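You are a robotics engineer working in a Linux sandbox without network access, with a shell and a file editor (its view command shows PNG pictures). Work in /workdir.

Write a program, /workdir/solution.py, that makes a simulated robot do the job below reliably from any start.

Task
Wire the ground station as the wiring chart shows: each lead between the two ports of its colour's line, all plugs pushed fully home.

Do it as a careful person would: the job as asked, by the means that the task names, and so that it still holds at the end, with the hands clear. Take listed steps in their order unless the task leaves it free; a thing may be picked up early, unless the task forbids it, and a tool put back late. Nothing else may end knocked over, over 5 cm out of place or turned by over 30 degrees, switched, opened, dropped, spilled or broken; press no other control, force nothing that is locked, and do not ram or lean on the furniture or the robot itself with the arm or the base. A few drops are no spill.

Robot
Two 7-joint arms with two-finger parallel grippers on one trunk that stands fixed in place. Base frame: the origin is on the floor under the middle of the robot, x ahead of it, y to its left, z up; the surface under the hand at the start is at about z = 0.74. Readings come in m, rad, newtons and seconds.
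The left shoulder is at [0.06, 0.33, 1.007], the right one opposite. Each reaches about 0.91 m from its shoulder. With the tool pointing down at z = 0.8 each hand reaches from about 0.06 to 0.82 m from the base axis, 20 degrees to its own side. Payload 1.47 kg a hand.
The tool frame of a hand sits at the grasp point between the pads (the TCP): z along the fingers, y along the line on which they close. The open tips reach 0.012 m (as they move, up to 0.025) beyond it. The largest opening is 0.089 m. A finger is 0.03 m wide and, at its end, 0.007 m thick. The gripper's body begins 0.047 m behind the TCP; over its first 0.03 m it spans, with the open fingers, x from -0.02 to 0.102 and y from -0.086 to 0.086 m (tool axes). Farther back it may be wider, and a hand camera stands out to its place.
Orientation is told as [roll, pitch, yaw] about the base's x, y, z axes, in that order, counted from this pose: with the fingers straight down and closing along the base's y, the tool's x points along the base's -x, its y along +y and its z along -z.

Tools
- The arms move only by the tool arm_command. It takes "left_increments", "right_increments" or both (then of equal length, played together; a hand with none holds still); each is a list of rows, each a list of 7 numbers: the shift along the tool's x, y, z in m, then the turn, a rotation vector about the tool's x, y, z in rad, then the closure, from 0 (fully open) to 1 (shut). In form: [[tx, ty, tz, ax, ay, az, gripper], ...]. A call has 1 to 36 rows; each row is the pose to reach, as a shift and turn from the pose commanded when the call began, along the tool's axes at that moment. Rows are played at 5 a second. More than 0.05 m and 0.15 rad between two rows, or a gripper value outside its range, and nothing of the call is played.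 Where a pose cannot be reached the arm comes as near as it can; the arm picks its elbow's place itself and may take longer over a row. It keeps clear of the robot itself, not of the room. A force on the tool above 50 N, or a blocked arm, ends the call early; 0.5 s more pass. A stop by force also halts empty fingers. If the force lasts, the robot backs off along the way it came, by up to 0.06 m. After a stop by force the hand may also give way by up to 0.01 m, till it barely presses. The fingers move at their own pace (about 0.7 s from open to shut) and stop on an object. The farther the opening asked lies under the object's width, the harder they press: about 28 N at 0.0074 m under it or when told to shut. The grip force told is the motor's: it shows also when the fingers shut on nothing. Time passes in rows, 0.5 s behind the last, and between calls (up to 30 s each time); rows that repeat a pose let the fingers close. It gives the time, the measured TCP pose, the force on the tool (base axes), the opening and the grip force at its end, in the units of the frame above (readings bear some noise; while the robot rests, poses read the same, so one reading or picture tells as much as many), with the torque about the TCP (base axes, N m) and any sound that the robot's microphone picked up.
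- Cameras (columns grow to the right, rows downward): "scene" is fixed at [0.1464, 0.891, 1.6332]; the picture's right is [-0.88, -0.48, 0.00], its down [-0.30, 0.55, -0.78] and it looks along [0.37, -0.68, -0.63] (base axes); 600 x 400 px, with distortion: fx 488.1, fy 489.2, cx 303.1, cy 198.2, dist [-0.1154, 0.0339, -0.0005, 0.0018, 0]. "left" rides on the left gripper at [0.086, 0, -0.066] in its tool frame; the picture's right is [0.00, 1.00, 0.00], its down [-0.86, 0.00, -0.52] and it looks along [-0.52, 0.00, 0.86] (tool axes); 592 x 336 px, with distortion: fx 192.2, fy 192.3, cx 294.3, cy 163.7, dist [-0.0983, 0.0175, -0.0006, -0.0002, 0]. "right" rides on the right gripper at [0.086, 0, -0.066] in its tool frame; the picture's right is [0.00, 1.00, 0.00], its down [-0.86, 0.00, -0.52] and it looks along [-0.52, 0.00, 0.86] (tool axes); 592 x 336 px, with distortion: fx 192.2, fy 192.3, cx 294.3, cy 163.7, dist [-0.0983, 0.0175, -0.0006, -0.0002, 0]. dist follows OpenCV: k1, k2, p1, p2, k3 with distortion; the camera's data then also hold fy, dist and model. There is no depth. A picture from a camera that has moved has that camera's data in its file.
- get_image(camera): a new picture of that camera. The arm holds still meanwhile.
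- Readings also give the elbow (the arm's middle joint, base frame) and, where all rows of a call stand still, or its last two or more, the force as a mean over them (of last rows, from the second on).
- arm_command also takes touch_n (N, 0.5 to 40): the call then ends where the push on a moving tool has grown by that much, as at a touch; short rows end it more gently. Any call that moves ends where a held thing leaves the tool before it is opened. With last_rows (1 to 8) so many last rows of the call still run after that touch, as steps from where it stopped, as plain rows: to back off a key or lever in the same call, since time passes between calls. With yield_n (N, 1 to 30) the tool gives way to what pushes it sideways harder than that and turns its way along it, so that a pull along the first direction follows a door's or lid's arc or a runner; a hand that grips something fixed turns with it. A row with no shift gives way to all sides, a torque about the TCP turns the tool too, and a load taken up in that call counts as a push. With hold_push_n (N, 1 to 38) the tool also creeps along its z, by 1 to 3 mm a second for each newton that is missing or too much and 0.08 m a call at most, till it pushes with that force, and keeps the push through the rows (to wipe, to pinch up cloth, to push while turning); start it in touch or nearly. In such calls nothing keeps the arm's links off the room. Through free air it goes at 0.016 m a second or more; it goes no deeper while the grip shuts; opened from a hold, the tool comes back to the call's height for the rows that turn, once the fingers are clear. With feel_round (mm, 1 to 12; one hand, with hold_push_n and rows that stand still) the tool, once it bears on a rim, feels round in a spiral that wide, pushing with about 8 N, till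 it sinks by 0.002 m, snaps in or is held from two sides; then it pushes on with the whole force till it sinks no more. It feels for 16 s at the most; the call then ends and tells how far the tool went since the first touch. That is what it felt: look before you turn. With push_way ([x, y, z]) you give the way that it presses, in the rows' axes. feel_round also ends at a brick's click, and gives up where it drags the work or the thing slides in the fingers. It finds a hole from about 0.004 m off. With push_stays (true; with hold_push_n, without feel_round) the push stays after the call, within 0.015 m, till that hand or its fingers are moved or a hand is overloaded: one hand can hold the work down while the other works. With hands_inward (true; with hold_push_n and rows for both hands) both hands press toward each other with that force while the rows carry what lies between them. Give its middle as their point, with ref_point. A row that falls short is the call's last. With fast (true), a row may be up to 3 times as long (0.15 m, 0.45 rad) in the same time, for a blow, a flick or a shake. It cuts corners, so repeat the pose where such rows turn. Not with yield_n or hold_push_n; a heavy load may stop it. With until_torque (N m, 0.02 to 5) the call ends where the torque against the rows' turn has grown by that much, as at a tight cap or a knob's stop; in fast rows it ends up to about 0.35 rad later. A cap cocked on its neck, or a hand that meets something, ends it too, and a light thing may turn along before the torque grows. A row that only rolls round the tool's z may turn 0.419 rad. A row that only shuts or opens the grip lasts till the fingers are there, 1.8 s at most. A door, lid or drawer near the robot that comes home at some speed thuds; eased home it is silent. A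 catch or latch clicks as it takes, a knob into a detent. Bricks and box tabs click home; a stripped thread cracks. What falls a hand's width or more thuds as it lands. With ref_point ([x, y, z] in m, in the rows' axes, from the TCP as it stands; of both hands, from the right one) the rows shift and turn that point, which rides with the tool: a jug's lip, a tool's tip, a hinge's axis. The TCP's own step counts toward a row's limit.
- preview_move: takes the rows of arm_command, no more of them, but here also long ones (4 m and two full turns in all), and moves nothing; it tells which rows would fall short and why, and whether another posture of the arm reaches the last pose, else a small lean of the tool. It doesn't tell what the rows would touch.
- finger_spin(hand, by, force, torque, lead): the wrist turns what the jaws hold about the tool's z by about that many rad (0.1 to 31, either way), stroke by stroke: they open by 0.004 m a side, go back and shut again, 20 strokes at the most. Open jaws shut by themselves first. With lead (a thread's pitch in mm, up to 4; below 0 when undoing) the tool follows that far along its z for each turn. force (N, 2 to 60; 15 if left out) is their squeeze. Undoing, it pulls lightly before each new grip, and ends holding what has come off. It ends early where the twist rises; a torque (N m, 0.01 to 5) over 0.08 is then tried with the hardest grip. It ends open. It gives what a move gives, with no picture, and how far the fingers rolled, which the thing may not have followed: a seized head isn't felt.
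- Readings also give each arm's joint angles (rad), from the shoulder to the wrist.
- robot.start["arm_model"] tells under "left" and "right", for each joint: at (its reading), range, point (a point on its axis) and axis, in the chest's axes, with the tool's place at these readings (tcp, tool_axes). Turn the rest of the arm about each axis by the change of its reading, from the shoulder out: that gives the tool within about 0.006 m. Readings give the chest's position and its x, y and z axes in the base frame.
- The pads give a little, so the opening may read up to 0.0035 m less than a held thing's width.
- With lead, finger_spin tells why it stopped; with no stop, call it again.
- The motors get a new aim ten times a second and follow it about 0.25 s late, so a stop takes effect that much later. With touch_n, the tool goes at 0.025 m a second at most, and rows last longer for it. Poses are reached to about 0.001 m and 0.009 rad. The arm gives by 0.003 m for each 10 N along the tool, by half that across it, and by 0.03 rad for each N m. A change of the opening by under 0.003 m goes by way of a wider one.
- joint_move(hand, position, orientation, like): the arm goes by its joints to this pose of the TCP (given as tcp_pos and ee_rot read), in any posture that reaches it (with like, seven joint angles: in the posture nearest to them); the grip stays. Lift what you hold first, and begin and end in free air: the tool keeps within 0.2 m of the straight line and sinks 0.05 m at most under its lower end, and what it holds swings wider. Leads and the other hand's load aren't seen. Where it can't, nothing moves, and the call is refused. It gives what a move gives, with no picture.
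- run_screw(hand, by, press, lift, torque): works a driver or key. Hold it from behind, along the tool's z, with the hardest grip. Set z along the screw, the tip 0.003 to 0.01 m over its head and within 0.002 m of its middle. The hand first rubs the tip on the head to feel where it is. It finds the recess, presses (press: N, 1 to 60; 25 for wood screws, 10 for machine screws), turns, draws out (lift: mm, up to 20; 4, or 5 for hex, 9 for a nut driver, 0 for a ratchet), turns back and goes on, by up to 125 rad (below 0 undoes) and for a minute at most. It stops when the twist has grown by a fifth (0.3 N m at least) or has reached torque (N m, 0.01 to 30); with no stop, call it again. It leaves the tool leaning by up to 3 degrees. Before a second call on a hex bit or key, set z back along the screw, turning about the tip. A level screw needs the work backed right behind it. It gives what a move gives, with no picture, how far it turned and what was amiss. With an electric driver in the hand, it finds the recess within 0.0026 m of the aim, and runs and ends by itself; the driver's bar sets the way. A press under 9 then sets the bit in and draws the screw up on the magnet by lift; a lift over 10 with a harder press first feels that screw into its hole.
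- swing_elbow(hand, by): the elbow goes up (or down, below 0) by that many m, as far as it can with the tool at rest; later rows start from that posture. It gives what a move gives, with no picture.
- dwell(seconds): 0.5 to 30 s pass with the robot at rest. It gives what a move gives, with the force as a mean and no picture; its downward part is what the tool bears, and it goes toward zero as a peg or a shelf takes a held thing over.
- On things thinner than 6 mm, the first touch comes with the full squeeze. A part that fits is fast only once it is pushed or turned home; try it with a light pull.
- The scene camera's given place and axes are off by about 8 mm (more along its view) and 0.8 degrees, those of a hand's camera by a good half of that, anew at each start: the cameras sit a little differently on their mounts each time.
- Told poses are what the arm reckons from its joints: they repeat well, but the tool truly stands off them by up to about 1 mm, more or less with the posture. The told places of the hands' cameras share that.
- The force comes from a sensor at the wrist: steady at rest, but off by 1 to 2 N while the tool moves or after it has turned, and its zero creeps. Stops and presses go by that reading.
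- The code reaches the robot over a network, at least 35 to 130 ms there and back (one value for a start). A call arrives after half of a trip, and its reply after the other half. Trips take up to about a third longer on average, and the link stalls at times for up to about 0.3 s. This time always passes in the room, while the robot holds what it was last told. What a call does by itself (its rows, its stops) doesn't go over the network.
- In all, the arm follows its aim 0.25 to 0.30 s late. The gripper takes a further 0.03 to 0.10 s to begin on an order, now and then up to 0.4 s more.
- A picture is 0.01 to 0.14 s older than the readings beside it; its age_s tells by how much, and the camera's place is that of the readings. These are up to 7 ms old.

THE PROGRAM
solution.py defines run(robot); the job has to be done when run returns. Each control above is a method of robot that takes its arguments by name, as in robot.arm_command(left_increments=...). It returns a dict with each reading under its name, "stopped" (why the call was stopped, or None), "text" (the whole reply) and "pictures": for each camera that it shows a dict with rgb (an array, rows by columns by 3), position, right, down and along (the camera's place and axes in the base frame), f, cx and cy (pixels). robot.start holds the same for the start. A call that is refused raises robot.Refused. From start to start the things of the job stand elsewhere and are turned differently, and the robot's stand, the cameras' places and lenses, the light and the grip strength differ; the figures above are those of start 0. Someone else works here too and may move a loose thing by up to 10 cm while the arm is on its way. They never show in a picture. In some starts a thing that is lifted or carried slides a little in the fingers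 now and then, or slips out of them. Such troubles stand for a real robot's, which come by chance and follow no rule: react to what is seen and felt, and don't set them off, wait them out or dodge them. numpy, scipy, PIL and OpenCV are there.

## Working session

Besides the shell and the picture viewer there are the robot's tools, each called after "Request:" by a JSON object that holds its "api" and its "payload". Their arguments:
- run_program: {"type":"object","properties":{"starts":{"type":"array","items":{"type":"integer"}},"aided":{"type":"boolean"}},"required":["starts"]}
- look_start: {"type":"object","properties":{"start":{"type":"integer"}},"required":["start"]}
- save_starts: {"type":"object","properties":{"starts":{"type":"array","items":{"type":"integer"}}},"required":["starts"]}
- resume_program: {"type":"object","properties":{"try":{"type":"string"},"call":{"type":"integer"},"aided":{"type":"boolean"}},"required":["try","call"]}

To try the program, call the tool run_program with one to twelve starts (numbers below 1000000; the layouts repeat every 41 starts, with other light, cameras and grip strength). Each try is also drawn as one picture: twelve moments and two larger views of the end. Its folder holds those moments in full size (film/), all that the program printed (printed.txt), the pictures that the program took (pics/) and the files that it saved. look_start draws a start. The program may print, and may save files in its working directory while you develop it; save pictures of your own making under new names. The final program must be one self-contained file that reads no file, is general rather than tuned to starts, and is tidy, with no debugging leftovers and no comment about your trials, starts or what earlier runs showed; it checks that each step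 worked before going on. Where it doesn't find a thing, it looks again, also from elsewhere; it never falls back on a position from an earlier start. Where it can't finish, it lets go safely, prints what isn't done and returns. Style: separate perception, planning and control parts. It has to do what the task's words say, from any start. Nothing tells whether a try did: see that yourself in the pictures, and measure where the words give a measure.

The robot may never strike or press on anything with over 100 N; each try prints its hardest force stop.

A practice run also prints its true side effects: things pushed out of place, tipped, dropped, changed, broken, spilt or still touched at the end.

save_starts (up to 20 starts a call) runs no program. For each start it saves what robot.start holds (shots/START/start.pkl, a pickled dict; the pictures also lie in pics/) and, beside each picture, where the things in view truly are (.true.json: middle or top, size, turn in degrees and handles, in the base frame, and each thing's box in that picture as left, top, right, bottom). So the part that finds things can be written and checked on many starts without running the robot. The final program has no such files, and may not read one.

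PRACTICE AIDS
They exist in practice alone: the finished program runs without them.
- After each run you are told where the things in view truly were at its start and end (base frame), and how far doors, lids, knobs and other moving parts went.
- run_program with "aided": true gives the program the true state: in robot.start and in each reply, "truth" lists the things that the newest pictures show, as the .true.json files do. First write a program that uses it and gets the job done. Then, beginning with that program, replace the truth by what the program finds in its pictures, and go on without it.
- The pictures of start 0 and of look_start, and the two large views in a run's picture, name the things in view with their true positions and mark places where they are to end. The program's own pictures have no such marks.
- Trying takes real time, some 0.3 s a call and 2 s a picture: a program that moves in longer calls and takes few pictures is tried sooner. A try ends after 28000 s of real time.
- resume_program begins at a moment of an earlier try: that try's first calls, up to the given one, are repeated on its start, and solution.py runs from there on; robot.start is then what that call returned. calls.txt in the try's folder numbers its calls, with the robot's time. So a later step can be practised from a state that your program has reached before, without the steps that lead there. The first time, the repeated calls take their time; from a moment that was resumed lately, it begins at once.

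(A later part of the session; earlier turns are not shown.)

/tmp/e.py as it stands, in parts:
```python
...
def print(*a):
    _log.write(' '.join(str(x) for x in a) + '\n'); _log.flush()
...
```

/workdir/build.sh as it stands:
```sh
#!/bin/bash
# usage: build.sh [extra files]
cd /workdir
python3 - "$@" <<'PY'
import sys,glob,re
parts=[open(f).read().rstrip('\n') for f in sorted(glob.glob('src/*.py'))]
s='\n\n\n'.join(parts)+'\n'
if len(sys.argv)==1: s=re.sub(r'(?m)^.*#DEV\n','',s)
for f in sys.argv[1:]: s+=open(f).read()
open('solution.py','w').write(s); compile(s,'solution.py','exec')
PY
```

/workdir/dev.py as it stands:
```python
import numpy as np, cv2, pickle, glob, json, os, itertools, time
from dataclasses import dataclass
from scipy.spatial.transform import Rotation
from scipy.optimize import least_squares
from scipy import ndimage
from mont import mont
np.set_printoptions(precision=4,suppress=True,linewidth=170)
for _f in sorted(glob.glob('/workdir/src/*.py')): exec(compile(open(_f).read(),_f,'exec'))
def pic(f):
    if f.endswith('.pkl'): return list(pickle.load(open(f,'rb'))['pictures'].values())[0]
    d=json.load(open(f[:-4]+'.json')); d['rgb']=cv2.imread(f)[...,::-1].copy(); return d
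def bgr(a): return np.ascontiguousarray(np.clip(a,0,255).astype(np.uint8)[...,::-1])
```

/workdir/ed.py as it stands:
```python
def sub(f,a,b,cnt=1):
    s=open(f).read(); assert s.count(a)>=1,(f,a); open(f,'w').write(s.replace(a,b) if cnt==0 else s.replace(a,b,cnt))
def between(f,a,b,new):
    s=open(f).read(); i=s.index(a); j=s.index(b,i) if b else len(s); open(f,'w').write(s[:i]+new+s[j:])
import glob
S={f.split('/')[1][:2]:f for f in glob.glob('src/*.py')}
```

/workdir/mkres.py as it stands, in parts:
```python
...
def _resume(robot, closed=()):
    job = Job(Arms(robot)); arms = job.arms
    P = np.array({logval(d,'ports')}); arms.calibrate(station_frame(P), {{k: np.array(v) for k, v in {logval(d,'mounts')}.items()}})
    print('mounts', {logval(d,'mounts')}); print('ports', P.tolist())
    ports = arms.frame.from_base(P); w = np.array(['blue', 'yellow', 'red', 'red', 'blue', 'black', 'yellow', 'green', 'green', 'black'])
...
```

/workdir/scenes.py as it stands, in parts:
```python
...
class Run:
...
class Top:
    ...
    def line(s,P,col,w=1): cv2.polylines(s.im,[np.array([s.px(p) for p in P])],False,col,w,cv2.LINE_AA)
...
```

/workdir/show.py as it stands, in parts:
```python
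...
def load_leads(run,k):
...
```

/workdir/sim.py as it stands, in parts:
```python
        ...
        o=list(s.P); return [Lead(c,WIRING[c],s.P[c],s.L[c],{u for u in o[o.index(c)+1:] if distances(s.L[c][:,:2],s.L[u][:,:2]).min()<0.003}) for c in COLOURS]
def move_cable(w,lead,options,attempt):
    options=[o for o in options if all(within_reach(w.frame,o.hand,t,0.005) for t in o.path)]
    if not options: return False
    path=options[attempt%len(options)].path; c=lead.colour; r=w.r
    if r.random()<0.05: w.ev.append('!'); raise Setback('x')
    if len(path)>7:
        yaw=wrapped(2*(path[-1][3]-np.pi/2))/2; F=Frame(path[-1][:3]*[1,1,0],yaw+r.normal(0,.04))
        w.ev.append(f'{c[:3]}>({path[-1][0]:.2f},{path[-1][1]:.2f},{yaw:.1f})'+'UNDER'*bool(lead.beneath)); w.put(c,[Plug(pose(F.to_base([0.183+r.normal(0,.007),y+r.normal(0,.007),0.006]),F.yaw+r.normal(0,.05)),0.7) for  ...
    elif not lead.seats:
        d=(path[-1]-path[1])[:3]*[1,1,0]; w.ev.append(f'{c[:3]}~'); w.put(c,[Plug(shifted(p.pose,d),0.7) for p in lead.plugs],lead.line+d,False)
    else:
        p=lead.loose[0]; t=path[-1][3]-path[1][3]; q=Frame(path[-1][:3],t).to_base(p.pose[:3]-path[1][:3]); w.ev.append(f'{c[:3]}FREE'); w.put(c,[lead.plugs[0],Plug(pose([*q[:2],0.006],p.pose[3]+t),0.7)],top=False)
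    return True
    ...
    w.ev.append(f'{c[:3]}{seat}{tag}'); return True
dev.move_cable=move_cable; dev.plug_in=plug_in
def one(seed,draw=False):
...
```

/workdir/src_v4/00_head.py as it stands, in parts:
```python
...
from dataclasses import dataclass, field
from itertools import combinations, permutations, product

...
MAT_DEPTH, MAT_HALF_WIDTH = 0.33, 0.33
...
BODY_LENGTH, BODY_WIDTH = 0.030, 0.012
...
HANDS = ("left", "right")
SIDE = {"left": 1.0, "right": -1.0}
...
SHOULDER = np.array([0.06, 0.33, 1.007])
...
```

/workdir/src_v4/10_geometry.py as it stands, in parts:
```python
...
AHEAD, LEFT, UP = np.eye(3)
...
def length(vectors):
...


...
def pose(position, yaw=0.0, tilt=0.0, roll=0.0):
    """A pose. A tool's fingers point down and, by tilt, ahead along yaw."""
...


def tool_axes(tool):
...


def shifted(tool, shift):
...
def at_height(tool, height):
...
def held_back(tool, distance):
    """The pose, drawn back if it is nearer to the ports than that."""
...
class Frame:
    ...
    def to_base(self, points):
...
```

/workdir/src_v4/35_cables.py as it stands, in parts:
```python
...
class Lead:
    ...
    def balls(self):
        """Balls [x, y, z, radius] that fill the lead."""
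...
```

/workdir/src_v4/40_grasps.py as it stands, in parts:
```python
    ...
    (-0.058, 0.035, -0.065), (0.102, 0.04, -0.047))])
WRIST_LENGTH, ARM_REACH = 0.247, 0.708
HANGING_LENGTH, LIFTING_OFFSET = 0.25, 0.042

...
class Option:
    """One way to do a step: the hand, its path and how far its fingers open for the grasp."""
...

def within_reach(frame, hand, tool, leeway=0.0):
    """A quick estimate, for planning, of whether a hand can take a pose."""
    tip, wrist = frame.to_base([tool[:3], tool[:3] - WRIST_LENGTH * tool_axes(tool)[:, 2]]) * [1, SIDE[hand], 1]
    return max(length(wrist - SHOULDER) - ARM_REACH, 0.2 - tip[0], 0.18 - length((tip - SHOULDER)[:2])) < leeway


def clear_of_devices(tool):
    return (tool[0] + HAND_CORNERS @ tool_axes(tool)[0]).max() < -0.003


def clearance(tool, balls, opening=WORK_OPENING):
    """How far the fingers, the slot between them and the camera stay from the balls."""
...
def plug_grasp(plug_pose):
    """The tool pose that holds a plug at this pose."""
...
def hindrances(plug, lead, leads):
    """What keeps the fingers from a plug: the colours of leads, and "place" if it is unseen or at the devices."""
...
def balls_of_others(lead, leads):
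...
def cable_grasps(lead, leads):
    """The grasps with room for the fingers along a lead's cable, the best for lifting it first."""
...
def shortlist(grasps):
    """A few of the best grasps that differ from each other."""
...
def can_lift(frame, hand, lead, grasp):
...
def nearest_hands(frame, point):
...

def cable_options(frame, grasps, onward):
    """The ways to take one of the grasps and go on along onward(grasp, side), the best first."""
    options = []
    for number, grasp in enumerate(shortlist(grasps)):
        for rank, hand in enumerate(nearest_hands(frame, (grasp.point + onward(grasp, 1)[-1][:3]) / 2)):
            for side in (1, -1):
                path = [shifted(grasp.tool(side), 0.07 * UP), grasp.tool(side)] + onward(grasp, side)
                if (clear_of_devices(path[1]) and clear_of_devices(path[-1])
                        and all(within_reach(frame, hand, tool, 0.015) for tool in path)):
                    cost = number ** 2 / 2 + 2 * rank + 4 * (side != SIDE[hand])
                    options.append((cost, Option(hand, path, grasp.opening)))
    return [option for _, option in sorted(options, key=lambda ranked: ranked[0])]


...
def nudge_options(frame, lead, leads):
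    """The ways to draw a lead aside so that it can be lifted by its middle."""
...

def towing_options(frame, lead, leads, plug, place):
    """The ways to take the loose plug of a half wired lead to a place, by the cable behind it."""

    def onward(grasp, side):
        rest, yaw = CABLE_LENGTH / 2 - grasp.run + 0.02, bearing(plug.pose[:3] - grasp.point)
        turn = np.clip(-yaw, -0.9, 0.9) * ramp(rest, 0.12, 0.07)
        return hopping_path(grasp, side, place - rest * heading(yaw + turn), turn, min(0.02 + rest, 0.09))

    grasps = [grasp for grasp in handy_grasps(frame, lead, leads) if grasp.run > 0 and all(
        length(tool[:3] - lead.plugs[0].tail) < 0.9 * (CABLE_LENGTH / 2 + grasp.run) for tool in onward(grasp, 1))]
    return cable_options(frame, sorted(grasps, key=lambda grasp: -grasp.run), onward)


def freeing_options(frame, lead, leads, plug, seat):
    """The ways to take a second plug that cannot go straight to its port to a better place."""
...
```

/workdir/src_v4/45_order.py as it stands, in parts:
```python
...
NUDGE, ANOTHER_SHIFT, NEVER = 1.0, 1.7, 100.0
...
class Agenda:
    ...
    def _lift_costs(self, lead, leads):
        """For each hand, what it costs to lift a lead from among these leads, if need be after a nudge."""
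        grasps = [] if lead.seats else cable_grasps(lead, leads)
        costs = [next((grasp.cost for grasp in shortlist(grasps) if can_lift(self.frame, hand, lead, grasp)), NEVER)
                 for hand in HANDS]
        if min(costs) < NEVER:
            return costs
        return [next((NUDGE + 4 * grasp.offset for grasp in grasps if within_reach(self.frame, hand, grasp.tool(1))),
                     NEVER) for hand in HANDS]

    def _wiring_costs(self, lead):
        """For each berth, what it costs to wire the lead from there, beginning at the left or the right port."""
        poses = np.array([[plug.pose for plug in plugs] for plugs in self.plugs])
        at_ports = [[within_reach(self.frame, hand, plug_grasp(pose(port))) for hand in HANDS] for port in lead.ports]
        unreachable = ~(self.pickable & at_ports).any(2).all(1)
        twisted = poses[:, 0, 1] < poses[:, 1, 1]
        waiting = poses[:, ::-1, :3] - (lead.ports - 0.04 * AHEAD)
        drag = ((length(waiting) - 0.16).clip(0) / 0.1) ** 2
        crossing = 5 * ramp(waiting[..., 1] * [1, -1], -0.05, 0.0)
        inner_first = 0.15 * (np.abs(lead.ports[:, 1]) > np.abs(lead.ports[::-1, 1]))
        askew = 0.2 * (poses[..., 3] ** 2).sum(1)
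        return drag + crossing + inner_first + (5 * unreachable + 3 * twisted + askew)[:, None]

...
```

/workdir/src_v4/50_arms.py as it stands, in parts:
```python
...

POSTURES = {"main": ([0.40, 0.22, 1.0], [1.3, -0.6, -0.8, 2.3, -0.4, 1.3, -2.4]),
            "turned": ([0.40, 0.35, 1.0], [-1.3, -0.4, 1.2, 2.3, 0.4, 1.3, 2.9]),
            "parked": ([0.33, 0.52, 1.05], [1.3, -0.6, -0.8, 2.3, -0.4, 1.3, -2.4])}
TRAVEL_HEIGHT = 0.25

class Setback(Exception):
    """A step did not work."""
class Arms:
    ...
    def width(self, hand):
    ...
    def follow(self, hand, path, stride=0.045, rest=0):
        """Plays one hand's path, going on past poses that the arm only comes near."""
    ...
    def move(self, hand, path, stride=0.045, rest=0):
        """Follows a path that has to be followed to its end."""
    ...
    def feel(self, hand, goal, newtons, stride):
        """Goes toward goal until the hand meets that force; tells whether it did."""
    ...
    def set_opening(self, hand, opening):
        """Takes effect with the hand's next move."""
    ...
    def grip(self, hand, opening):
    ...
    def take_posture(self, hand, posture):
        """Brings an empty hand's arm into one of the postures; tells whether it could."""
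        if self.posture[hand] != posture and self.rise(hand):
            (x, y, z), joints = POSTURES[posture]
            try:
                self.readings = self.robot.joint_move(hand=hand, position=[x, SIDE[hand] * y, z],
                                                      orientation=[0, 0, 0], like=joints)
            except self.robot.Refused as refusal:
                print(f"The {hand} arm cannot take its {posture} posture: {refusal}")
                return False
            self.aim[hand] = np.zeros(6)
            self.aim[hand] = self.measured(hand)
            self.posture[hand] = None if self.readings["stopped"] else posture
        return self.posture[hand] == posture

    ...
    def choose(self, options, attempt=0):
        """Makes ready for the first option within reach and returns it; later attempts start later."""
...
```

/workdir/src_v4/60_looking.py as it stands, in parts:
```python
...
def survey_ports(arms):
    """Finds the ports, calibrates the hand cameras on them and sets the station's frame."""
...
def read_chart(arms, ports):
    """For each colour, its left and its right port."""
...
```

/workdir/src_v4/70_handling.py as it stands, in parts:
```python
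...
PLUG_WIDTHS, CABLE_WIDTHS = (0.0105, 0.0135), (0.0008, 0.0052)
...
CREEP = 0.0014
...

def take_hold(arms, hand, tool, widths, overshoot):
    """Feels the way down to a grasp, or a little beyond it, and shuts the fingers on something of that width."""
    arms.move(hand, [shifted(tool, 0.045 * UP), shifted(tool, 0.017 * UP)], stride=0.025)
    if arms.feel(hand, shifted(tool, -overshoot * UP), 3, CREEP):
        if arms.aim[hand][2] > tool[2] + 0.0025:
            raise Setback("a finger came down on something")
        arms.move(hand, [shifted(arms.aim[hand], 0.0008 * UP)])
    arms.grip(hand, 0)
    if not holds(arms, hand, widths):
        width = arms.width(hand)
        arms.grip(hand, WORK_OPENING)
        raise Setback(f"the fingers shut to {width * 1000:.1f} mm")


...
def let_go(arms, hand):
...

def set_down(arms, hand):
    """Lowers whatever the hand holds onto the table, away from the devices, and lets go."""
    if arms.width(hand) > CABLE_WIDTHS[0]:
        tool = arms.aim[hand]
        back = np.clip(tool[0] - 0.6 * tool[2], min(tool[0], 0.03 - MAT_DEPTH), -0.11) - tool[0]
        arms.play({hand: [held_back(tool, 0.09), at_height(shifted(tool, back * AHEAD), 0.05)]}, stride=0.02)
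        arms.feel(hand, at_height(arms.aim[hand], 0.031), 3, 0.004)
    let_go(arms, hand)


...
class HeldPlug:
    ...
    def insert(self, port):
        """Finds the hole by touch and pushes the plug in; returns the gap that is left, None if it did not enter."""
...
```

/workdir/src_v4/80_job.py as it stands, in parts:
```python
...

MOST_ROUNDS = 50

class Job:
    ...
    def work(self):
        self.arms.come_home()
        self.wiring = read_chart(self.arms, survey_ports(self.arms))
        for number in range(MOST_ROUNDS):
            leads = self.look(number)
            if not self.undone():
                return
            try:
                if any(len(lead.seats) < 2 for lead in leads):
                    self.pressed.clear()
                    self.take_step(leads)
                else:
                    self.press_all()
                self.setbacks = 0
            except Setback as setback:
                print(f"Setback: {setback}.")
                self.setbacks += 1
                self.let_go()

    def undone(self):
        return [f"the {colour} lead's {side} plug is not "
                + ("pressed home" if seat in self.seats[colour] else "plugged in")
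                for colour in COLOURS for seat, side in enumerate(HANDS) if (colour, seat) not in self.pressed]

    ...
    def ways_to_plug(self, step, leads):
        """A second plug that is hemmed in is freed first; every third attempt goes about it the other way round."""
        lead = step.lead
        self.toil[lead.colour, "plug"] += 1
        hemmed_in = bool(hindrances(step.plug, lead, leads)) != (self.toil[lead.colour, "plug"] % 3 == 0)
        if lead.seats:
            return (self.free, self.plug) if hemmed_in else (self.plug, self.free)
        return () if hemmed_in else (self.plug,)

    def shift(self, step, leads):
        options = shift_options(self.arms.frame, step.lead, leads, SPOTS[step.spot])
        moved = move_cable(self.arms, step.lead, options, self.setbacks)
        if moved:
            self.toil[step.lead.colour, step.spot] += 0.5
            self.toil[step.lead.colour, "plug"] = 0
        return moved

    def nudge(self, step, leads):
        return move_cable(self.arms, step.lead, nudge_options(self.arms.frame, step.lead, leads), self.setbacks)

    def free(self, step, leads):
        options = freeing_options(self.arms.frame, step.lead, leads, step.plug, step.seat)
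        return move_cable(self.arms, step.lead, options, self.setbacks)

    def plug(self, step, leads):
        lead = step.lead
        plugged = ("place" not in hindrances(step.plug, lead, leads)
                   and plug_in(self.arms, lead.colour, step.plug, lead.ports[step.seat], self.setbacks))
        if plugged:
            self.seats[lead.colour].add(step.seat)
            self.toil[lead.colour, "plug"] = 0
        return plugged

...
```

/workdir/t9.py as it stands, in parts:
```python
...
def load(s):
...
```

View /workdir/v/a.png

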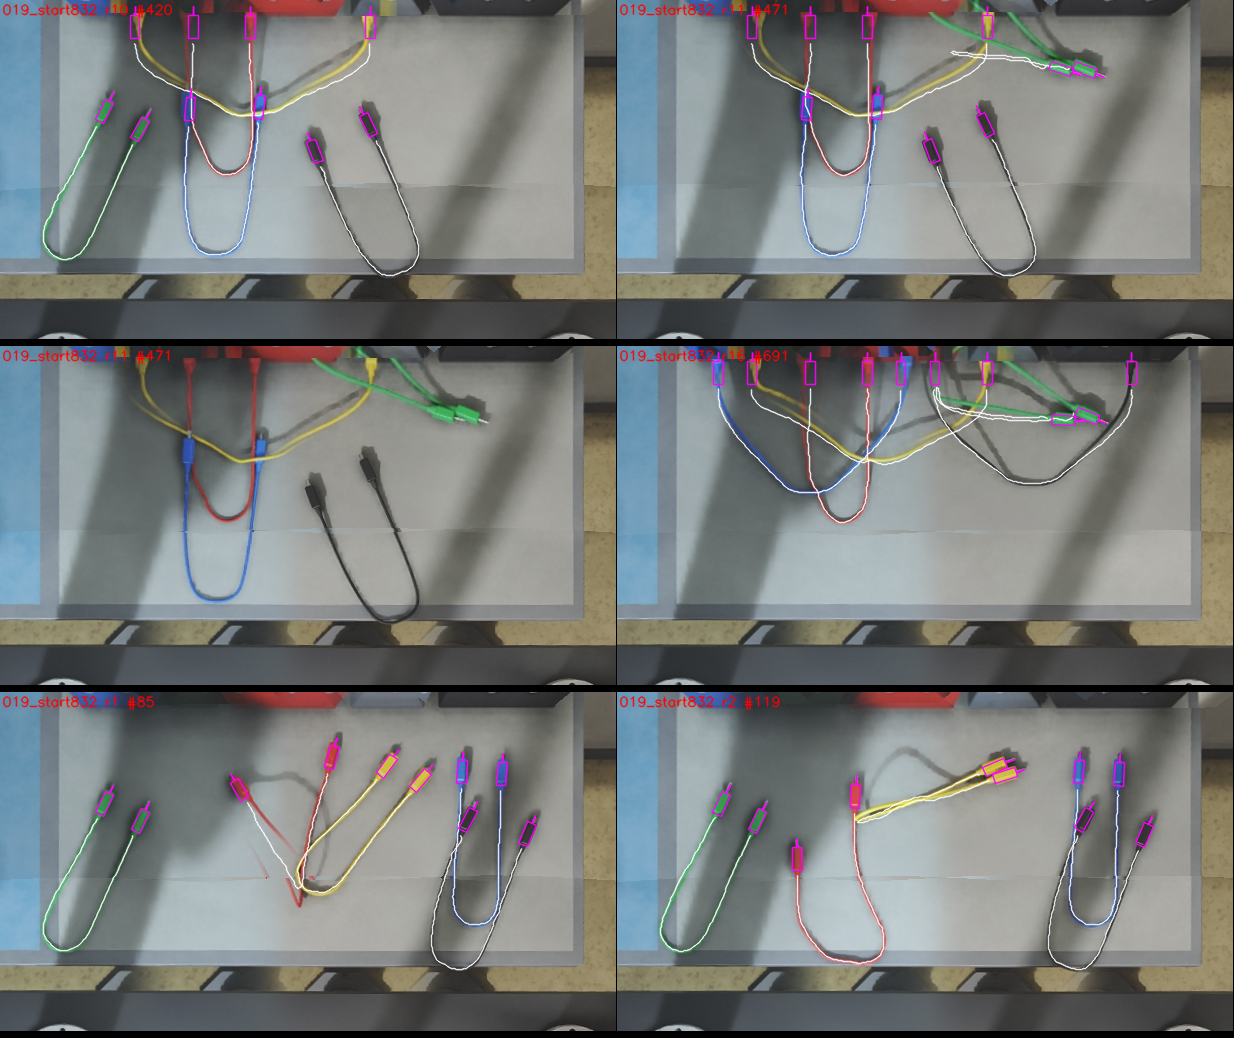

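```bash
cd /workdir && cat jl.py; python3 jl.py 019_start832 left 424 446; python3 jl.py 019_start423 left 298 318;  python3 jl.py 019_start423 left 782 803; awk '/^ROUND 20 /,/^ROUND 21 /' runs/019_start423/log.txt | grep -v candidate | sed -n 2,22p | cut -c1-250; python3 - <<'EOF'
import pickle
s=pickle.load(open('/workdir/shots/0/start.pkl','rb'))
m=s['arm_model']['left']
print(m if not isinstance(m,dict) else {k:v for k,v in m.items()})
EOF
```

```text
import json,sys
d,h,a,b=sys.argv[1:5]
for l in open(f'runs/{d}/truth.jsonl'):
    q=json.loads(l)
    if int(a)<=q['n']<=int(b) and h+'_tcp_pos' in q and q['call']!='get_image': print(q['n'],q['call'][:5],q['time'],q[h+'_tcp_pos'],q[h+'_ee_rot'][1:],[round(x,2) for x in q[h+'_joint angles']],(q['stopped'] or '')[:300])
424 joint 597.5 [0.3997, 0.2202, 0.9999] [0.0, 0.005] [1.25, -0.6, -0.77, 2.32, -0.42, 1.3, -2.44] 
428 arm_c 600.0 [0.2496, 0.3542, 0.8361] [-0.003, 0.043] [0.55, -1.24, -0.88, 3.09, -0.87, 1.27, -2.6] 
430 arm_c 601.3 [0.2495, 0.3544, 0.783] [-0.002, 0.042] [0.56, -1.01, -1.12, 3.13, -1.12, 1.01, -2.55] 
431 arm_c 604.9 [0.2501, 0.3552, 0.7656] [-0.004, 0.042] [0.6, -0.9, -1.23, 3.13, -1.22, 0.9, -2.51] stopped in row 15 (left hand): the force on the tool changed by as much as was asked; the commanded pose now lies on the row's line, as far along as the tool got
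432 arm_c 605.7 [0.2494, 0.3542, 0.7664] [-0.004, 0.042] [0.59, -0.9, -1.22, 3.13, -1.22, 0.91, -2.51] 
433 arm_c 607.1 [0.2497, 0.3551, 0.7664] [-0.004, 0.042] [0.59, -0.9, -1.22, 3.13, -1.22, 0.91, -2.52] 
434 arm_c 612.3 [0.3799, 0.2623, 1.047] [-0.004, 0.042] [1.11, -0.71, -0.65, 2.28, -0.41, 1.47, -2.47] 
435 arm_c 617.8 [0.4186, -0.1321, 1.0905] [0.0, 1.375] [1.18, 0.44, -0.39, 1.13, 0.16, 1.59, -0.94] 
436 arm_c 620.6 [0.4483, -0.1897, 1.0452] [-0.003, 1.567] [0.93, 1.1, -0.22, 0.08, 0.21, 1.96, -0.66] 
438 arm_c 621.7 [0.4492, -0.1905, 1.0199] [-0.003, 1.567] [0.91, 1.22, -0.21, -0.07, 0.22, 1.99, -0.65] 
439 arm_c 622.5 [0.4476, -0.1911, 1.0188] [-0.002, 1.567] [0.91, 1.23, -0.21, -0.08, 0.22, 2.0, -0.64] 
440 arm_c 623.3 [0.4459, -0.1926, 1.0171] [-0.014, 1.567] [0.92, 1.21, -0.21, -0.05, 0.22, 1.99, -0.64] 
441 arm_c 624.1 [0.4448, -0.1934, 1.0157] [-0.014, 1.567] [0.92, 1.22, -0.21, -0.06, 0.22, 1.99, -0.64] 
442 arm_c 625.1 [0.4433, -0.194, 1.0138] [-0.014, 1.567] [0.92, 1.23, -0.21, -0.07, 0.22, 2.0, -0.64] 
443 arm_c 626.3 [0.4449, -0.1952, 1.0065] [-0.024, 1.567] [0.93, 1.23, -0.22, -0.05, 0.22, 1.98, -0.64] 
444 arm_c 627.8 [0.4448, -0.1952, 1.0063] [-0.024, 1.567] [0.93, 1.23, -0.22, -0.05, 0.22, 1.98, -0.64] 
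445 arm_c 629.0 [0.4435, -0.1944, 1.0479] [-0.023, 1.566] [0.99, 0.92, -0.22, 0.42, 0.17, 1.83, -0.68] 
446 joint 631.9 [0.3997, 0.2198, 1.0001] [0.004, 0.0] [1.25, -0.59, -0.77, 2.32, -0.41, 1.3, -2.45] 
298 arm_c 428.6 [0.425, 0.1372, 0.9912] [-0.103, -0.002] [1.23, -0.35, -0.65, 2.27, -0.3, 1.09, -2.41] 
299 joint 429.7 [0.4, 0.2196, 1.0] [-0.004, 0.0] [1.26, -0.6, -0.77, 2.32, -0.42, 1.29, -2.44] 
302 arm_c 434.9 [0.2303, 0.248, 0.8364] [-0.007, 2.329] [0.56, -0.96, -0.16, 3.14, -0.16, 0.97, -0.25] 
304 arm_c 437.2 [0.2297, 0.2481, 0.783] [-0.011, 2.326] [1.2, -1.13, -1.21, 3.12, -1.19, 1.15, 0.36] 
305 arm_c 440.7 [0.2298, 0.2483, 0.7656] [-0.007, 2.326] [1.23, -1.04, -1.31, 3.12, -1.3, 1.05, 0.39] stopped in row 14 (left hand): the force on the tool changed by as much as was asked; the commanded pose now lies on the row's line, as far along as the tool got
306 arm_c 441.5 [0.2299, 0.2483, 0.7656] [-0.007, 2.326] [1.23, -1.04, -1.31, 3.12, -1.3, 1.05, 0.39] 
307 arm_c 442.7 [0.2297, 0.2482, 0.7668] [-0.007, 2.326] [1.23, -1.05, -1.31, 3.12, -1.29, 1.06, 0.39] 
308 arm_c 447.9 [0.3786, 0.3248, 1.0273] [-0.007, 2.326] [1.38, -1.08, -0.85, 2.3, -0.73, 1.7, -0.03] 
309 arm_c 454.1 [0.4159, -0.0829, 1.0669] [-0.004, 1.717] [3.05, -0.56, -1.8, 1.43, -0.55, 1.57, -0.21] 
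310 arm_c 454.9 [0.4162, -0.0902, 1.0677] [-0.004, 1.704] [3.06, -0.76, -1.6, 1.37, -0.77, 1.7, -0.11] 
311 arm_c 456.5 [0.4173, -0.0907, 1.0682] [0.0, 1.707] [3.06, -0.76, -1.61, 1.37, -0.77, 1.7, -0.11] 
312 arm_c 457.3 [0.4176, -0.0906, 1.0683] [0.0, 1.707] [3.06, -0.76, -1.61, 1.37, -0.77, 1.7, -0.11] 
313 arm_c 458.1 [0.4189, -0.0907, 1.068] [0.007, 1.706] [3.06, -0.74, -1.63, 1.38, -0.74, 1.67, -0.12] 
314 arm_c 462.4 [0.2329, -0.0911, 0.7909] [0.007, 1.706] [3.06, -0.87, -1.8, 2.22, -1.07, 1.0, 0.47] 
315 arm_c 464.1 [0.2334, -0.0911, 0.772] [0.007, 1.706] [3.06, -1.0, -1.8, 2.21, -1.2, 1.07, 0.53] 
316 arm_c 465.3 [0.2335, -0.0911, 0.772] [0.007, 1.706] [3.06, -1.0, -1.8, 2.21, -1.2, 1.07, 0.53] 
317 arm_c 466.5 [0.2334, -0.0904, 0.8223] [0.009, 1.706] [2.99, -0.94, -1.66, 2.2, -1.09, 1.14, 0.48] 
318 arm_c 468.1 [0.2345, -0.0911, 0.991] [0.008, 1.709] [2.88, -0.84, -1.3, 1.99, -0.81, 1.48, 0.36] 
782 arm_c 1074.0 [0.4258, 0.1209, 0.9207] [-0.103, 0.0] [1.23, -0.21, -0.67, 2.38, -0.25, 0.85, -2.42] 
783 joint 1076.2 [0.4259, 0.1208, 0.9206] [-0.103, 0.0] [1.23, -0.21, -0.67, 2.38, -0.25, 0.85, -2.42] 
784 arm_c 1077.4 [0.4255, 0.1214, 0.9913] [-0.105, 0.0] [1.26, -0.32, -0.65, 2.24, -0.28, 1.08, -2.39] 
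785 joint 1078.5 [0.4002, 0.2205, 0.9999] [-0.005, 0.002] [1.25, -0.6, -0.77, 2.33, -0.42, 1.29, -2.44] 
787 arm_c 1080.8 [0.4683, 0.282, 0.8612] [-0.412, -0.525] [1.31, -0.66, -1.4, 2.65, -1.04, 0.46, -2.9] 
789 arm_c 1082.9 [0.3981, 0.1609, 0.8601] [-0.412, -0.525] [1.33, -0.51, -1.06, 2.79, -1.07, 0.38, -2.46] 
791 arm_c 1084.7 [0.3774, 0.2543, 0.8209] [-0.412, -0.525] [1.06, -0.6, -1.25, 2.94, -1.31, 0.3, -2.65] 
794 arm_c 1086.7 [0.3955, 0.2437, 0.7874] [-0.414, -0.512] [1.7, -0.05, -1.82, 2.88, -1.16, -0.21, -2.6] 
795 arm_c 1090.2 [0.3957, 0.2444, 0.7693] [-0.413, -0.51] [2.53, -0.09, -2.54, 2.95, -0.58, -0.29, -3.08] 
796 arm_c 1091.4 [0.3958, 0.2445, 0.7696] [-0.415, -0.51] [2.52, -0.09, -2.54, 2.95, -0.58, -0.29, -3.08] 
798 arm_c 1094.1 [0.4098, 0.2034, 0.8356] [-0.419, -0.37] [2.6, -0.03, -2.28, 2.41, -3.08, -0.3, -0.12] 
799 arm_c 1094.9 [0.4105, 0.2008, 0.8353] [-0.422, -0.361] [2.73, -0.03, -2.41, 2.4, -3.08, -0.3, -0.1] 
800 arm_c 1095.7 [0.4119, 0.1983, 0.8357] [-0.426, -0.348] [2.8, -0.03, -2.47, 2.4, -3.08, -0.29, -0.09] 
801 arm_c 1096.5 [0.4124, 0.1964, 0.837] [-0.428, -0.341] [2.83, -0.03, -2.5, 2.4, -3.08, -0.29, -0.07] 
802 arm_c 1098.1 [0.3542, 0.1958, 0.7893] [-0.424, -0.341] [2.87, 0.02, -2.48, 2.62, -3.01, -0.11, -0.07] 
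803 arm_c 1100.0 [0.3536, 0.1965, 0.7718] [-0.422, -0.339] [2.68, -0.05, -2.38, 2.65, -2.75, -0.04, -0.45] stopped in row 5 (left hand): the force on the tool changed by as much as was asked; the commanded pose now lies on the row's line, as far along as the tool got
AGENDA 0.0 blue:seat1
  #782 arm t=1074.0 real=1628 r [0.4241,-0.2384,0.9899] [0.0,-0.101,-0.002] F[0.5,0.2,-0.5] w0.0228 e1.26    
  #783 joi t=1076.2 real=1630 r [0.3307,-0.519,1.0504] [0.0,-0.002,0.005] F[0.5,-0.2,-0.3] w0.0228 e1.16 {'hand': 'right', 'position': [0.33, -0.52, 1.05], 'orientation': [0, 0, 0], 'like': [1.3, -0.6, -0.8, 2.3, -0.4, 1.3, -2.4]}   
  #784 arm t=1077.4 real=1631 l [0.4255,0.1214,0.9913] [-0.003,-0.105,0.0] F[-0.4,-0.2,-0.1] w0.0228 e1.30    
  #785 joi t=1078.5 real=1632 l [0.4002,0.2205,0.9999] [-0.005,-0.005,0.002] F[0.0,0.2,-0.6] w0.0228 e1.27 {'hand': 'left', 'position': [0.4, 0.22, 1.0], 'orientation': [0, 0, 0], 'like': [1.3, -0.6, -0.8, 2.3, -0.4, 1.3, -2.4]}   
  #786 preview left_ every row is in reach
  #787 arm t=1080.8 real=1635 l [0.4683,0.282,0.8612] [0.002,-0.412,-0.525] F[0.2,-0.2,0.0] w0.0228 e1.24    
  #788 image left [0.3774 0.3351 0.8865]
  #789 arm t=1082.9 real=1638 l [0.3981,0.1609,0.8601] [0.002,-0.412,-0.525] F[0.2,0.0,0.0] w0.0228 e1.27    
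  #790 image left [0.3071 0.2144 0.8855]
  #791 arm t=1084.7 real=1640 l [0.3774,0.2543,0.8209] [0.002,-0.412,-0.525] F[0.2,-0.5,0.0] w0.0228 e1.26    
  #792 image left [0.2858 0.3075 0.8466]
CLOSE blue [-0.1265  0.1755  0.0059 -0.5236  0.0031  0.0274] 0.75 [-0.1268  0.1758  0.0061 -0.5063 -0.0324  0.0182] 0.71
  #793 preview left_ every row is in reach
  #794 arm t=1086.7 real=1643 l [0.3955,0.2437,0.7874] [0.0,-0.414,-0.512] F[0.2,-0.7,-0.2] w0.0228 e1.30    
  #795 arm t=1090.2 real=1646 l [0.3957,0.2444,0.7693] [0.0,-0.413,-0.51] F[0.0,-0.1,0.1] w0.0228 e1.29 {'touch_n': 3}   
  #796 arm t=1091.4 real=1648 l [0.3958,0.2445,0.7696] [0.0,-0.415,-0.51] F[0.3,-0.4,0.5] w0.0123 e1.29    
  #797 image left [0.3035 0.2962 0.7946]
INHAND blue left gripped False 
held [797, 'blue', 'gripped', [-0.003752744502220122, -0.0, 0.02757619571163205], 0.415]
  #798 arm t=1094.1 real=1654 l [0.4098,0.2034,0.8356] [-0.014,-0.419,-0.37] F[-0.1,0.3,-0.3] w0.012 e1.30    left hand out of reach, approached as far as the arm can: row 7 (row 7: joint 1, 5 at its end (1 is at the shoulder); short by 0.011 m and 0
{'at': [1.17845, -0.32428, -0.65397, 2.04221, -0.19914, 1.36432, -2.54923], 'range': [[-3.05433, 3.05433], [-2.02458, 2.05949], [-3.05433, 3.05433], [-0.05236, 3.15905], [-3.05433, 3.05433], [-1.65806, 3.10669], [-3.05433, 3.05433]], 'point': [[0.06, 0.33, 0.0], [0.06, 0.33, 0.0], [0.0243, 0.4163, 0.2777], [0.0689, 0.392, 0.291], [0.3687, 0.2091, 0.2951], [0.3687, 0.2091, 0.2951], [0.4317, 0.1667, 0.198]], 'axis': [[0.0, 0.0, -1.0], [0.924, 0.3823, 0.0], [0.1218, -0.2945, -0.9479], [0.5129, 0.8363, -0.1939], [-0.8124, 0.5458, 0.2052], [0.5576, 0.8301, -0.0003], [0.0003, 0.0001, 1.0]], 'slides': [False, False, False, False, False, False, False], 'tcp': [0.4317, 0.1667, 0.0483], 'tool_axes':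 [[-1.0, -0.0009, 0.0003], [-0.0009, 1.0, -0.0001], [-0.0003, -0.0001, -1.0]]}
```

```bash
cd /workdir && grep -c "out of reach" runs/01[789]_start*/log.txt | grep -v ":0" | tr '\n' ' '; cat > /tmp/d832.py <<'EOF'
import sys; sys.path.insert(0,'/workdir')
from show import *
run=Run('019_start832')
for k in (11,12,14,16,17,18):
    n,toil,seats,L=load_leads(run,k); l=L[2]
    G=cable_grasps(l,L)
    print(k,[p.pose.round(3) for p in l.plugs],[hindrances(p,l,L) for p in l.plugs],len(G),[(round(g.run,3),g.point.round(3)) for g in G[:3]])
    if k in(11,16): print(l.line[::10].round(3).tolist())
EOF
python3 /tmp/d832.py; python3 v1.py 019_start832 450 459 f-1 455
```

```text
runs/017_start12/log.txt:2 runs/017_start15/log.txt:8 runs/018_start42/log.txt:1 runs/018_start56/log.txt:1 runs/019_start423/log.txt:8 runs/019_start832/log.txt:7 11 [array([-0.07 , -0.208,  0.008, -1.919,  0.001,  0.172]), array([-0.069, -0.177,  0.009, -1.879,  0.003, -0.003])] [{'place', 'green', 'yellow'}, {'place', 'green', 'yellow'}] 0 []
[[-0.065, -0.188, 0.006], [-0.066, -0.167, 0.009], [-0.061, -0.142, 0.013], [-0.058, -0.118, 0.021], [-0.056, -0.094, 0.031], [-0.054, -0.071, 0.04], [-0.052, -0.047, 0.05], [-0.048, -0.043, 0.051], [-0.05, -0.066, 0.04], [-0.052, -0.09, 0.032], [-0.054, -0.114, 0.022], [-0.059, -0.137, 0.015], [-0.065, -0.158, 0.012]]
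12 [array([-0.07 , -0.208,  0.007, -1.929,  0.001,  0.21 ]), array([-0.069, -0.177,  0.01 , -1.875,  0.014, -0.065])] [{'place', 'green', 'yellow'}, {'place', 'green', 'yellow'}] 0 []
14 [array([-0.07 , -0.21 ,  0.007, -1.874, -0.105,  0.007]), array([-0.076, -0.179,  0.007, -1.618, -0.003,  0.012])] [{'place', 'green'}, {'place', 'green', 'yellow'}] 0 []
16 [array([-0.07 , -0.211,  0.008, -1.929, -0.023,  0.001]), array([-0.076, -0.18 ,  0.008, -1.625, -0.008,  0.005])] [{'place', 'green'}, {'place'}] 0 []
[[-0.065, -0.193, 0.008], [-0.073, -0.169, 0.009], [-0.077, -0.139, 0.017], [-0.076, -0.109, 0.025], [-0.072, -0.078, 0.029], [-0.067, -0.048, 0.028], [-0.054, -0.02, 0.023], [-0.04, -0.018, 0.022], [-0.06, -0.037, 0.025], [-0.065, -0.068, 0.027], [-0.07, -0.099, 0.024], [-0.072, -0.129, 0.019], [-0.073, -0.159, 0.01]]
17 [array([-0.07 , -0.211,  0.008, -1.894, -0.164,  0.007]), array([-0.076, -0.18 ,  0.008, -1.622, -0.006,  0.022])] [{'place', 'green'}, {'place', 'green'}] 0 []
18 [array([-0.07 , -0.211,  0.008, -1.931, -0.014,  0.009]), array([-0.076, -0.18 ,  0.008,  1.536,  0.024, -0.004])] [{'place', 'green', 'yellow'}, {'place', 'green'}] 0 []
```

View /workdir/v/a.png

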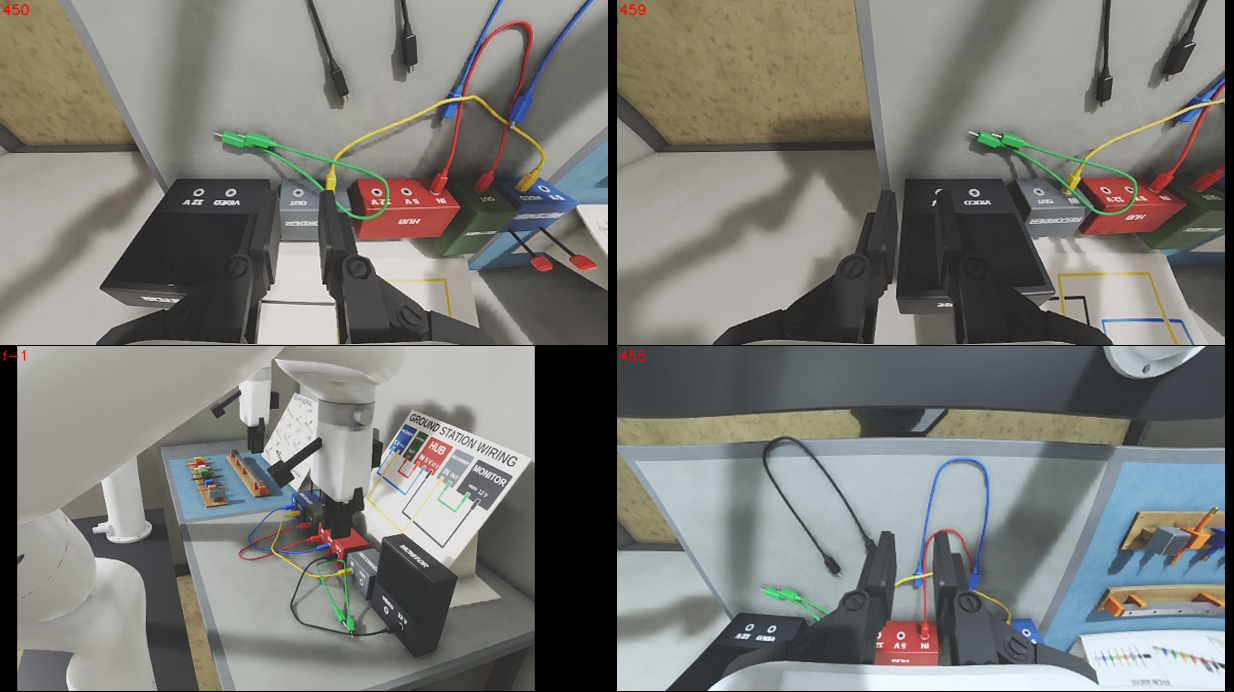

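```bash
cd /workdir && cat > /tmp/e7.py <<'EOF'
import sys; sys.path.insert(0,'/workdir')
from ed import *
sub(S['40'],'WRIST_LENGTH, ARM_REACH = 0.247, 0.708\n','WRIST_LENGTH, ARM_REACH = 0.247, 0.7  # Short of full stretch, where the elbow could fold the wrong way.\n')
between(S['40'],'def within_reach(','def clear_of_devices','''def within_reach(frame, hand, tool, leeway=0.0):
    """A quick estimate of whether a hand can take a pose; with leeway it may come nearer to the trunk."""
    tip, wrist = frame.to_base([tool[:3], tool[:3] - WRIST_LENGTH * tool_axes(tool)[:, 2]]) * [1, SIDE[hand], 1]
    return length(wrist - SHOULDER) < ARM_REACH and max(0.2 - tip[0], 0.18 - length((tip - SHOULDER)[:2])) < leeway


''')
sub(S['40'],'''def towing_options(''','''def raking_options(frame, lead, leads):
    """The ways to draw a lead away from the devices with the tips of the shut fingers, the farthest first."""
    own, others = lead.balls(), balls_of_others(lead, leads)
    options = []
    for x, y in product((-0.016, -0.03, -0.045), np.unique(own[own[:, 0] > -0.09, 1].round(2))):
        lane = [plug_grasp(pose([x - back, y, BODY_WIDTH / 2])) for back in np.arange(0, 0.131, 0.01)]
        lane = list(takewhile(lambda tool: clearance(tool, others, 0) > 0.002, lane))
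        idle = len(list(takewhile(lambda tool: clearance(tool, own, 0) > -0.004, lane)))
        if len(lane) > idle + 1 and clearance(lane[0], own, 0) > 0.002:
            cost = idle - len(lane) + 30 * np.abs(lead.line[[0, -1], 1] - y).min()
            options.append((cost, Option(nearest_hands(frame, lane[0][:3])[0],
                                         [shifted(lane[0], 0.1 * UP - 0.02 * AHEAD), lane[0], lane[-1]])))
    return ranked(options)[:6]


def towing_options(''')
sub(S['40'],'''def cable_options(''','''def ranked(costed):
    return [option for _, option in sorted(costed, key=lambda pair: pair[0])]


def cable_options(''')
sub(S['40'],'return [option for _, option in sorted(options, key=lambda ranked: ranked[0])]','return ranked(options)')
sub(S['00'],'combinations, permutations, product','combinations, permutations, product, takewhile')
between(S['45'],'        grasps = [] if lead.seats else cable_grasps','    def _wiring_costs','''        if lead.seats:
            return [NEVER] * len(HANDS)
        grasps = cable_grasps(lead, leads)
        costs = [next((grasp.cost for grasp in shortlist(grasps) if can_lift(self.frame, hand, lead, grasp)), NEVER)
                 for hand in HANDS]
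        if min(costs) == NEVER:
            costs = [next((NUDGE + 4 * grasp.offset for grasp in grasps
                           if within_reach(self.frame, hand, grasp.tool(1))), NEVER) for hand in HANDS]
        if min(costs) == NEVER and raking_options(self.frame, lead, leads):
            costs = [2 * NUDGE] * len(HANDS)
        return costs

''')
sub(S['50'],'''POSTURES = {"main": ([0.40, 0.22, 1.0], [1.3, -0.6, -0.8, 2.3, -0.4, 1.3, -2.4]),
            "turned": ([0.40, 0.35, 1.0], [-1.3, -0.4, 1.2, 2.3, 0.4, 1.3, 2.9]),
            "parked": ([0.33, 0.52, 1.05], [1.3, -0.6, -0.8, 2.3, -0.4, 1.3, -2.4])}
''','''USUAL_JOINTS = [1.3, -0.6, -0.8, 2.3, -0.4, 1.3, -2.4]
TURNED_JOINTS = [-1.3, -0.4, 1.2, 2.3, 0.4, 1.3, 2.9]
POSTURES = {"main": ([0.40, 0.22, 1.0], USUAL_JOINTS), "turned": ([0.40, 0.35, 1.0], TURNED_JOINTS),
            "parked": ([0.33, 0.52, 1.05], USUAL_JOINTS), "aloft": ([0.40, 0.1, 1.08], USUAL_JOINTS)}
''')
sub(S['50'],"Brings an empty hand's arm into","Brings a hand's arm into")
between(S['70'],'def take_hold(','    arms.grip(hand, 0)','''def come_down(arms, hand, tool, overshoot):
    """Feels the way down to a pose, or a little beyond it."""
    arms.move(hand, [shifted(tool, 0.045 * UP), shifted(tool, 0.017 * UP)], stride=0.025)
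    if arms.feel(hand, shifted(tool, -overshoot * UP), 3, CREEP):
        if arms.aim[hand][2] > tool[2] + 0.0025:
            raise Setback("a finger came down on something")
        arms.move(hand, [shifted(arms.aim[hand], 0.0008 * UP)])


def take_hold(arms, hand, tool, widths, overshoot):
    """Comes down to a grasp and shuts the fingers on something of that width."""
    come_down(arms, hand, tool, overshoot)
''')
between(S['70'],'def set_down(','def move_cable(','''def lower(arms, hand):
    """Takes a hand down to the table, backing away from the devices; tells whether it got there."""
    tool = arms.aim[hand]
    back = np.clip(tool[0] - 0.6 * tool[2], min(tool[0], 0.03 - MAT_DEPTH), -0.11) - tool[0]
    arms.follow(hand, [held_back(tool, 0.09), at_height(shifted(tool, back * AHEAD), 0.05)], stride=0.02)
    arms.feel(hand, at_height(arms.aim[hand], 0.031), 3, 0.004)
    return arms.aim[hand][2] < 0.06


def set_down(arms, hand):
    """Lowers whatever the hand holds onto the table and lets go; an arm that is stuck takes another posture."""
    if arms.width(hand) > CABLE_WIDTHS[0] and not lower(arms, hand):
        if arms.aim[hand][2] > TRAVEL_HEIGHT / 2 and arms.take_posture(hand, "aloft"):
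            lower(arms, hand)
    let_go(arms, hand)


def rake(arms, options, attempt):
    """Draws the shut fingers over the table along one of the options; False if none is within reach."""
    choice = arms.choose(options, attempt)
    if not choice:
        return False
    hand, (above, start, end) = choice.hand, choice.path
    print("FREE rake", hand, start, end)  #DEV
    arms.set_opening(hand, 0)
    arms.move(hand, [above])
    come_down(arms, hand, start, 0)
    arms.feel(hand, at_height(end, arms.aim[hand][2] + 0.0005), 4, 0.003)
    let_go(arms, hand)
    return True


''')
between(S['80'],'    def nudge(self','    def plug(self','''    def nudge(self, step, leads):
        return self.drag(step.lead, leads, nudge_options(self.arms.frame, step.lead, leads))

    def free(self, step, leads):
        return self.drag(step.lead, leads, freeing_options(self.arms.frame, step.lead, leads, step.plug, step.seat))

    def drag(self, lead, leads, options):
        """Moves a lead along one of the options, or else rakes it away from the devices."""
        return (move_cable(self.arms, lead, options, self.setbacks)
                or rake(self.arms, raking_options(self.arms.frame, lead, leads), self.setbacks))

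''')
sub(S['80'],'MOST_ROUNDS = 50','MOST_ROUNDS, MOST_SETBACKS_IN_A_ROW = 55, 12')
sub(S['80'],'''            if not self.undone():
                return
''','''            if not self.undone() or self.setbacks == MOST_SETBACKS_IN_A_ROW:
                return
''')
sub(S['80'],'''plug is not "
                + ("pressed home" if seat in self.seats[colour] else "plugged in")''','''plug "
                + ("has not had its last press" if seat in self.seats[colour] else "is not plugged in")''')
sub('sim.py','dev.move_cable=move_cable;','dev.rake=lambda w,o,a: bool(o) and w.ev.append("RAKE"); dev.move_cable=move_cable;')
EOF
python3 /tmp/e7.py; cat mkres.py; cat >> /tmp/d832.py <<'EOF'
    t=time.time(); O=raking_options(run.frame,l,L); print('  rake',round(time.time()-t,2),[(o.hand[0],o.path[1][:2].round(3),o.path[2][0].round(3)) for o in O[:3]])
EOF
python3 /tmp/d832.py | grep rake; sed -n 445,450p runs/019_start832/calls.txt | cut -c1-150
```

```text
"""mkres.py run expfile: builds a solution for resume_program with the run's calibration"""
import sys,os
from scenes import logval
d='runs/'+sys.argv[1]
head=f'''
def _resume(robot, closed=()):
    job = Job(Arms(robot)); arms = job.arms
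    P = np.array({logval(d,'ports')}); arms.calibrate(station_frame(P), {{k: np.array(v) for k, v in {logval(d,'mounts')}.items()}})
    print('mounts', {logval(d,'mounts')}); print('ports', P.tolist())
    ports = arms.frame.from_base(P); w = np.array(['blue', 'yellow', 'red', 'red', 'blue', 'black', 'yellow', 'green', 'green', 'black'])
    job.wiring = {{c: ports[w == c] for c in COLOURS}}
    for h in HANDS: arms.set_opening(h, 0 if h in closed else WORK_OPENING)
    return job, arms
def HANG(arms, hand, colour, tag, scene=False):
    v = arms.look(hand); t = v.tool
    if scene: SPY.get_image(camera='scene')
    raw = sorted([(arms.frame.from_base(x['centre']) - t[:3], x.get('tilt', 0)) for x in SPY.truth if x['name'] == colour + ' plug'], key=lambda r: -r[0][1])
    print('HANG', SPY.n, tag, 'z%.3f' % t[2], *[_f(p * 1000) + str(a) for p, a in raw], [x['centre'][2] for x in SPY.truth if x['name'] == colour + ' lead'])
'''
open('/tmp/e.py','w').write(open('devwrap.py').read()+head+open(sys.argv[2]).read()); os.system('./build.sh /tmp/e.py')
  rake 0.05 [('r', array([-0.043, -0.19 ]), np.float64(-0.173)), ('r', array([-0.043, -0.16 ]), np.float64(-0.173)), ('r', array([-0.043, -0.15 ]), np.float64(-0.173))]
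  rake 0.05 [('r', array([-0.043, -0.15 ]), np.float64(-0.173)), ('r', array([-0.043, -0.19 ]), np.float64(-0.173)), ('r', array([-0.043, -0.16 ]), np.float64(-0.173))]
  rake 0.05 [('r', array([-0.058, -0.16 ]), np.float64(-0.188)), ('r', array([-0.058, -0.15 ]), np.float64(-0.188)), ('r', array([-0.058, -0.17 ]), np.float64(-0.188))]
  rake 0.05 [('r', array([-0.029, -0.14 ]), np.float64(-0.149)), ('r', array([-0.043, -0.13 ]), np.float64(-0.143)), ('r', array([-0.029, -0.16 ]), np.float64(-0.139))]
  rake 0.05 [('r', array([-0.029, -0.14 ]), np.float64(-0.149)), ('r', array([-0.029, -0.16 ]), np.float64(-0.139)), ('r', array([-0.043, -0.16 ]), np.float64(-0.143))]
  rake 0.05 [('r', array([-0.043, -0.17 ]), np.float64(-0.133)), ('r', array([-0.029, -0.16 ]), np.float64(-0.139)), ('r', array([-0.043, -0.16 ]), np.float64(-0.143))]
445 629.0 s arm_command
446 631.9 s joint_move
447 633.3 s joint_move
448 635.1 s arm_command
449 635.2 s get_image
450 635.3 s get_image
```

```bash
cd /workdir && python3 - <<'EOF'
from ed import *
sub(S['40'],'''    options = []
    for x, y in product((-0.016, -0.03, -0.045), np.unique(own[own[:, 0] > -0.09, 1].round(2))):
''','''    near_and_low = own[(own[:, 0] > -0.09) & (own[:, 2] < 0.02)]
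    options = []
    for x, y in product((-0.016, -0.03, -0.045), np.unique(near_and_low[:, 1].round(2))):
''')
sub(S['80'],'''        self.wiring = read_chart(self.arms, survey_ports(self.arms))
        for number in range(MOST_ROUNDS):
''','''        self.wiring = read_chart(self.arms, survey_ports(self.arms))
        self.wire()

    def wire(self):
        for number in range(MOST_ROUNDS):
''')
EOF
tail -12 devwrap.py; cat > exp8.py <<'EOF'
def _run(robot):
    job, arms = _resume(robot)
    job.seats['red'] = {0, 1}; job.seats['yellow'] = {0, 1}
    job.wire(); print("Not done", job.undone())
EOF
python3 mkres.py 019_start832 exp8.py
```

```text
    print('SEATED', SPY.n, colour, round(port[1], 3), q is not None and _f((q[:3] - port + 0.015 * AHEAD) * 1000) + _f(np.degrees(q[3:5])))
def SEEN(job, number, leads):
    print('ROUND', number, SPY.n, *[f'{l.colour}{l.seats}{len(l.loose)}/{run_along(l.line)[-1]:.2f}' + ''.join('<' + c[:3] for c in l.beneath) for l in leads])
    _pickle.dump((job.arms.frame.origin, job.arms.frame.yaw, (SPY.n, dict(job.toil), {c: set(s) for c, s in job.seats.items()}), [(l.colour, l.ports, [(p.pose, p.likeness, p.seat) for p in l.plugs], l.line, l.beneath) for l in leads]), open(f'leads{number}.pkl', 'wb'))
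_run = run
def run(robot):
    global SPY
    SPY = _Spy(robot)
    try:
        _run(SPY)
    except Exception:
        print(_tb.format_exc())
```

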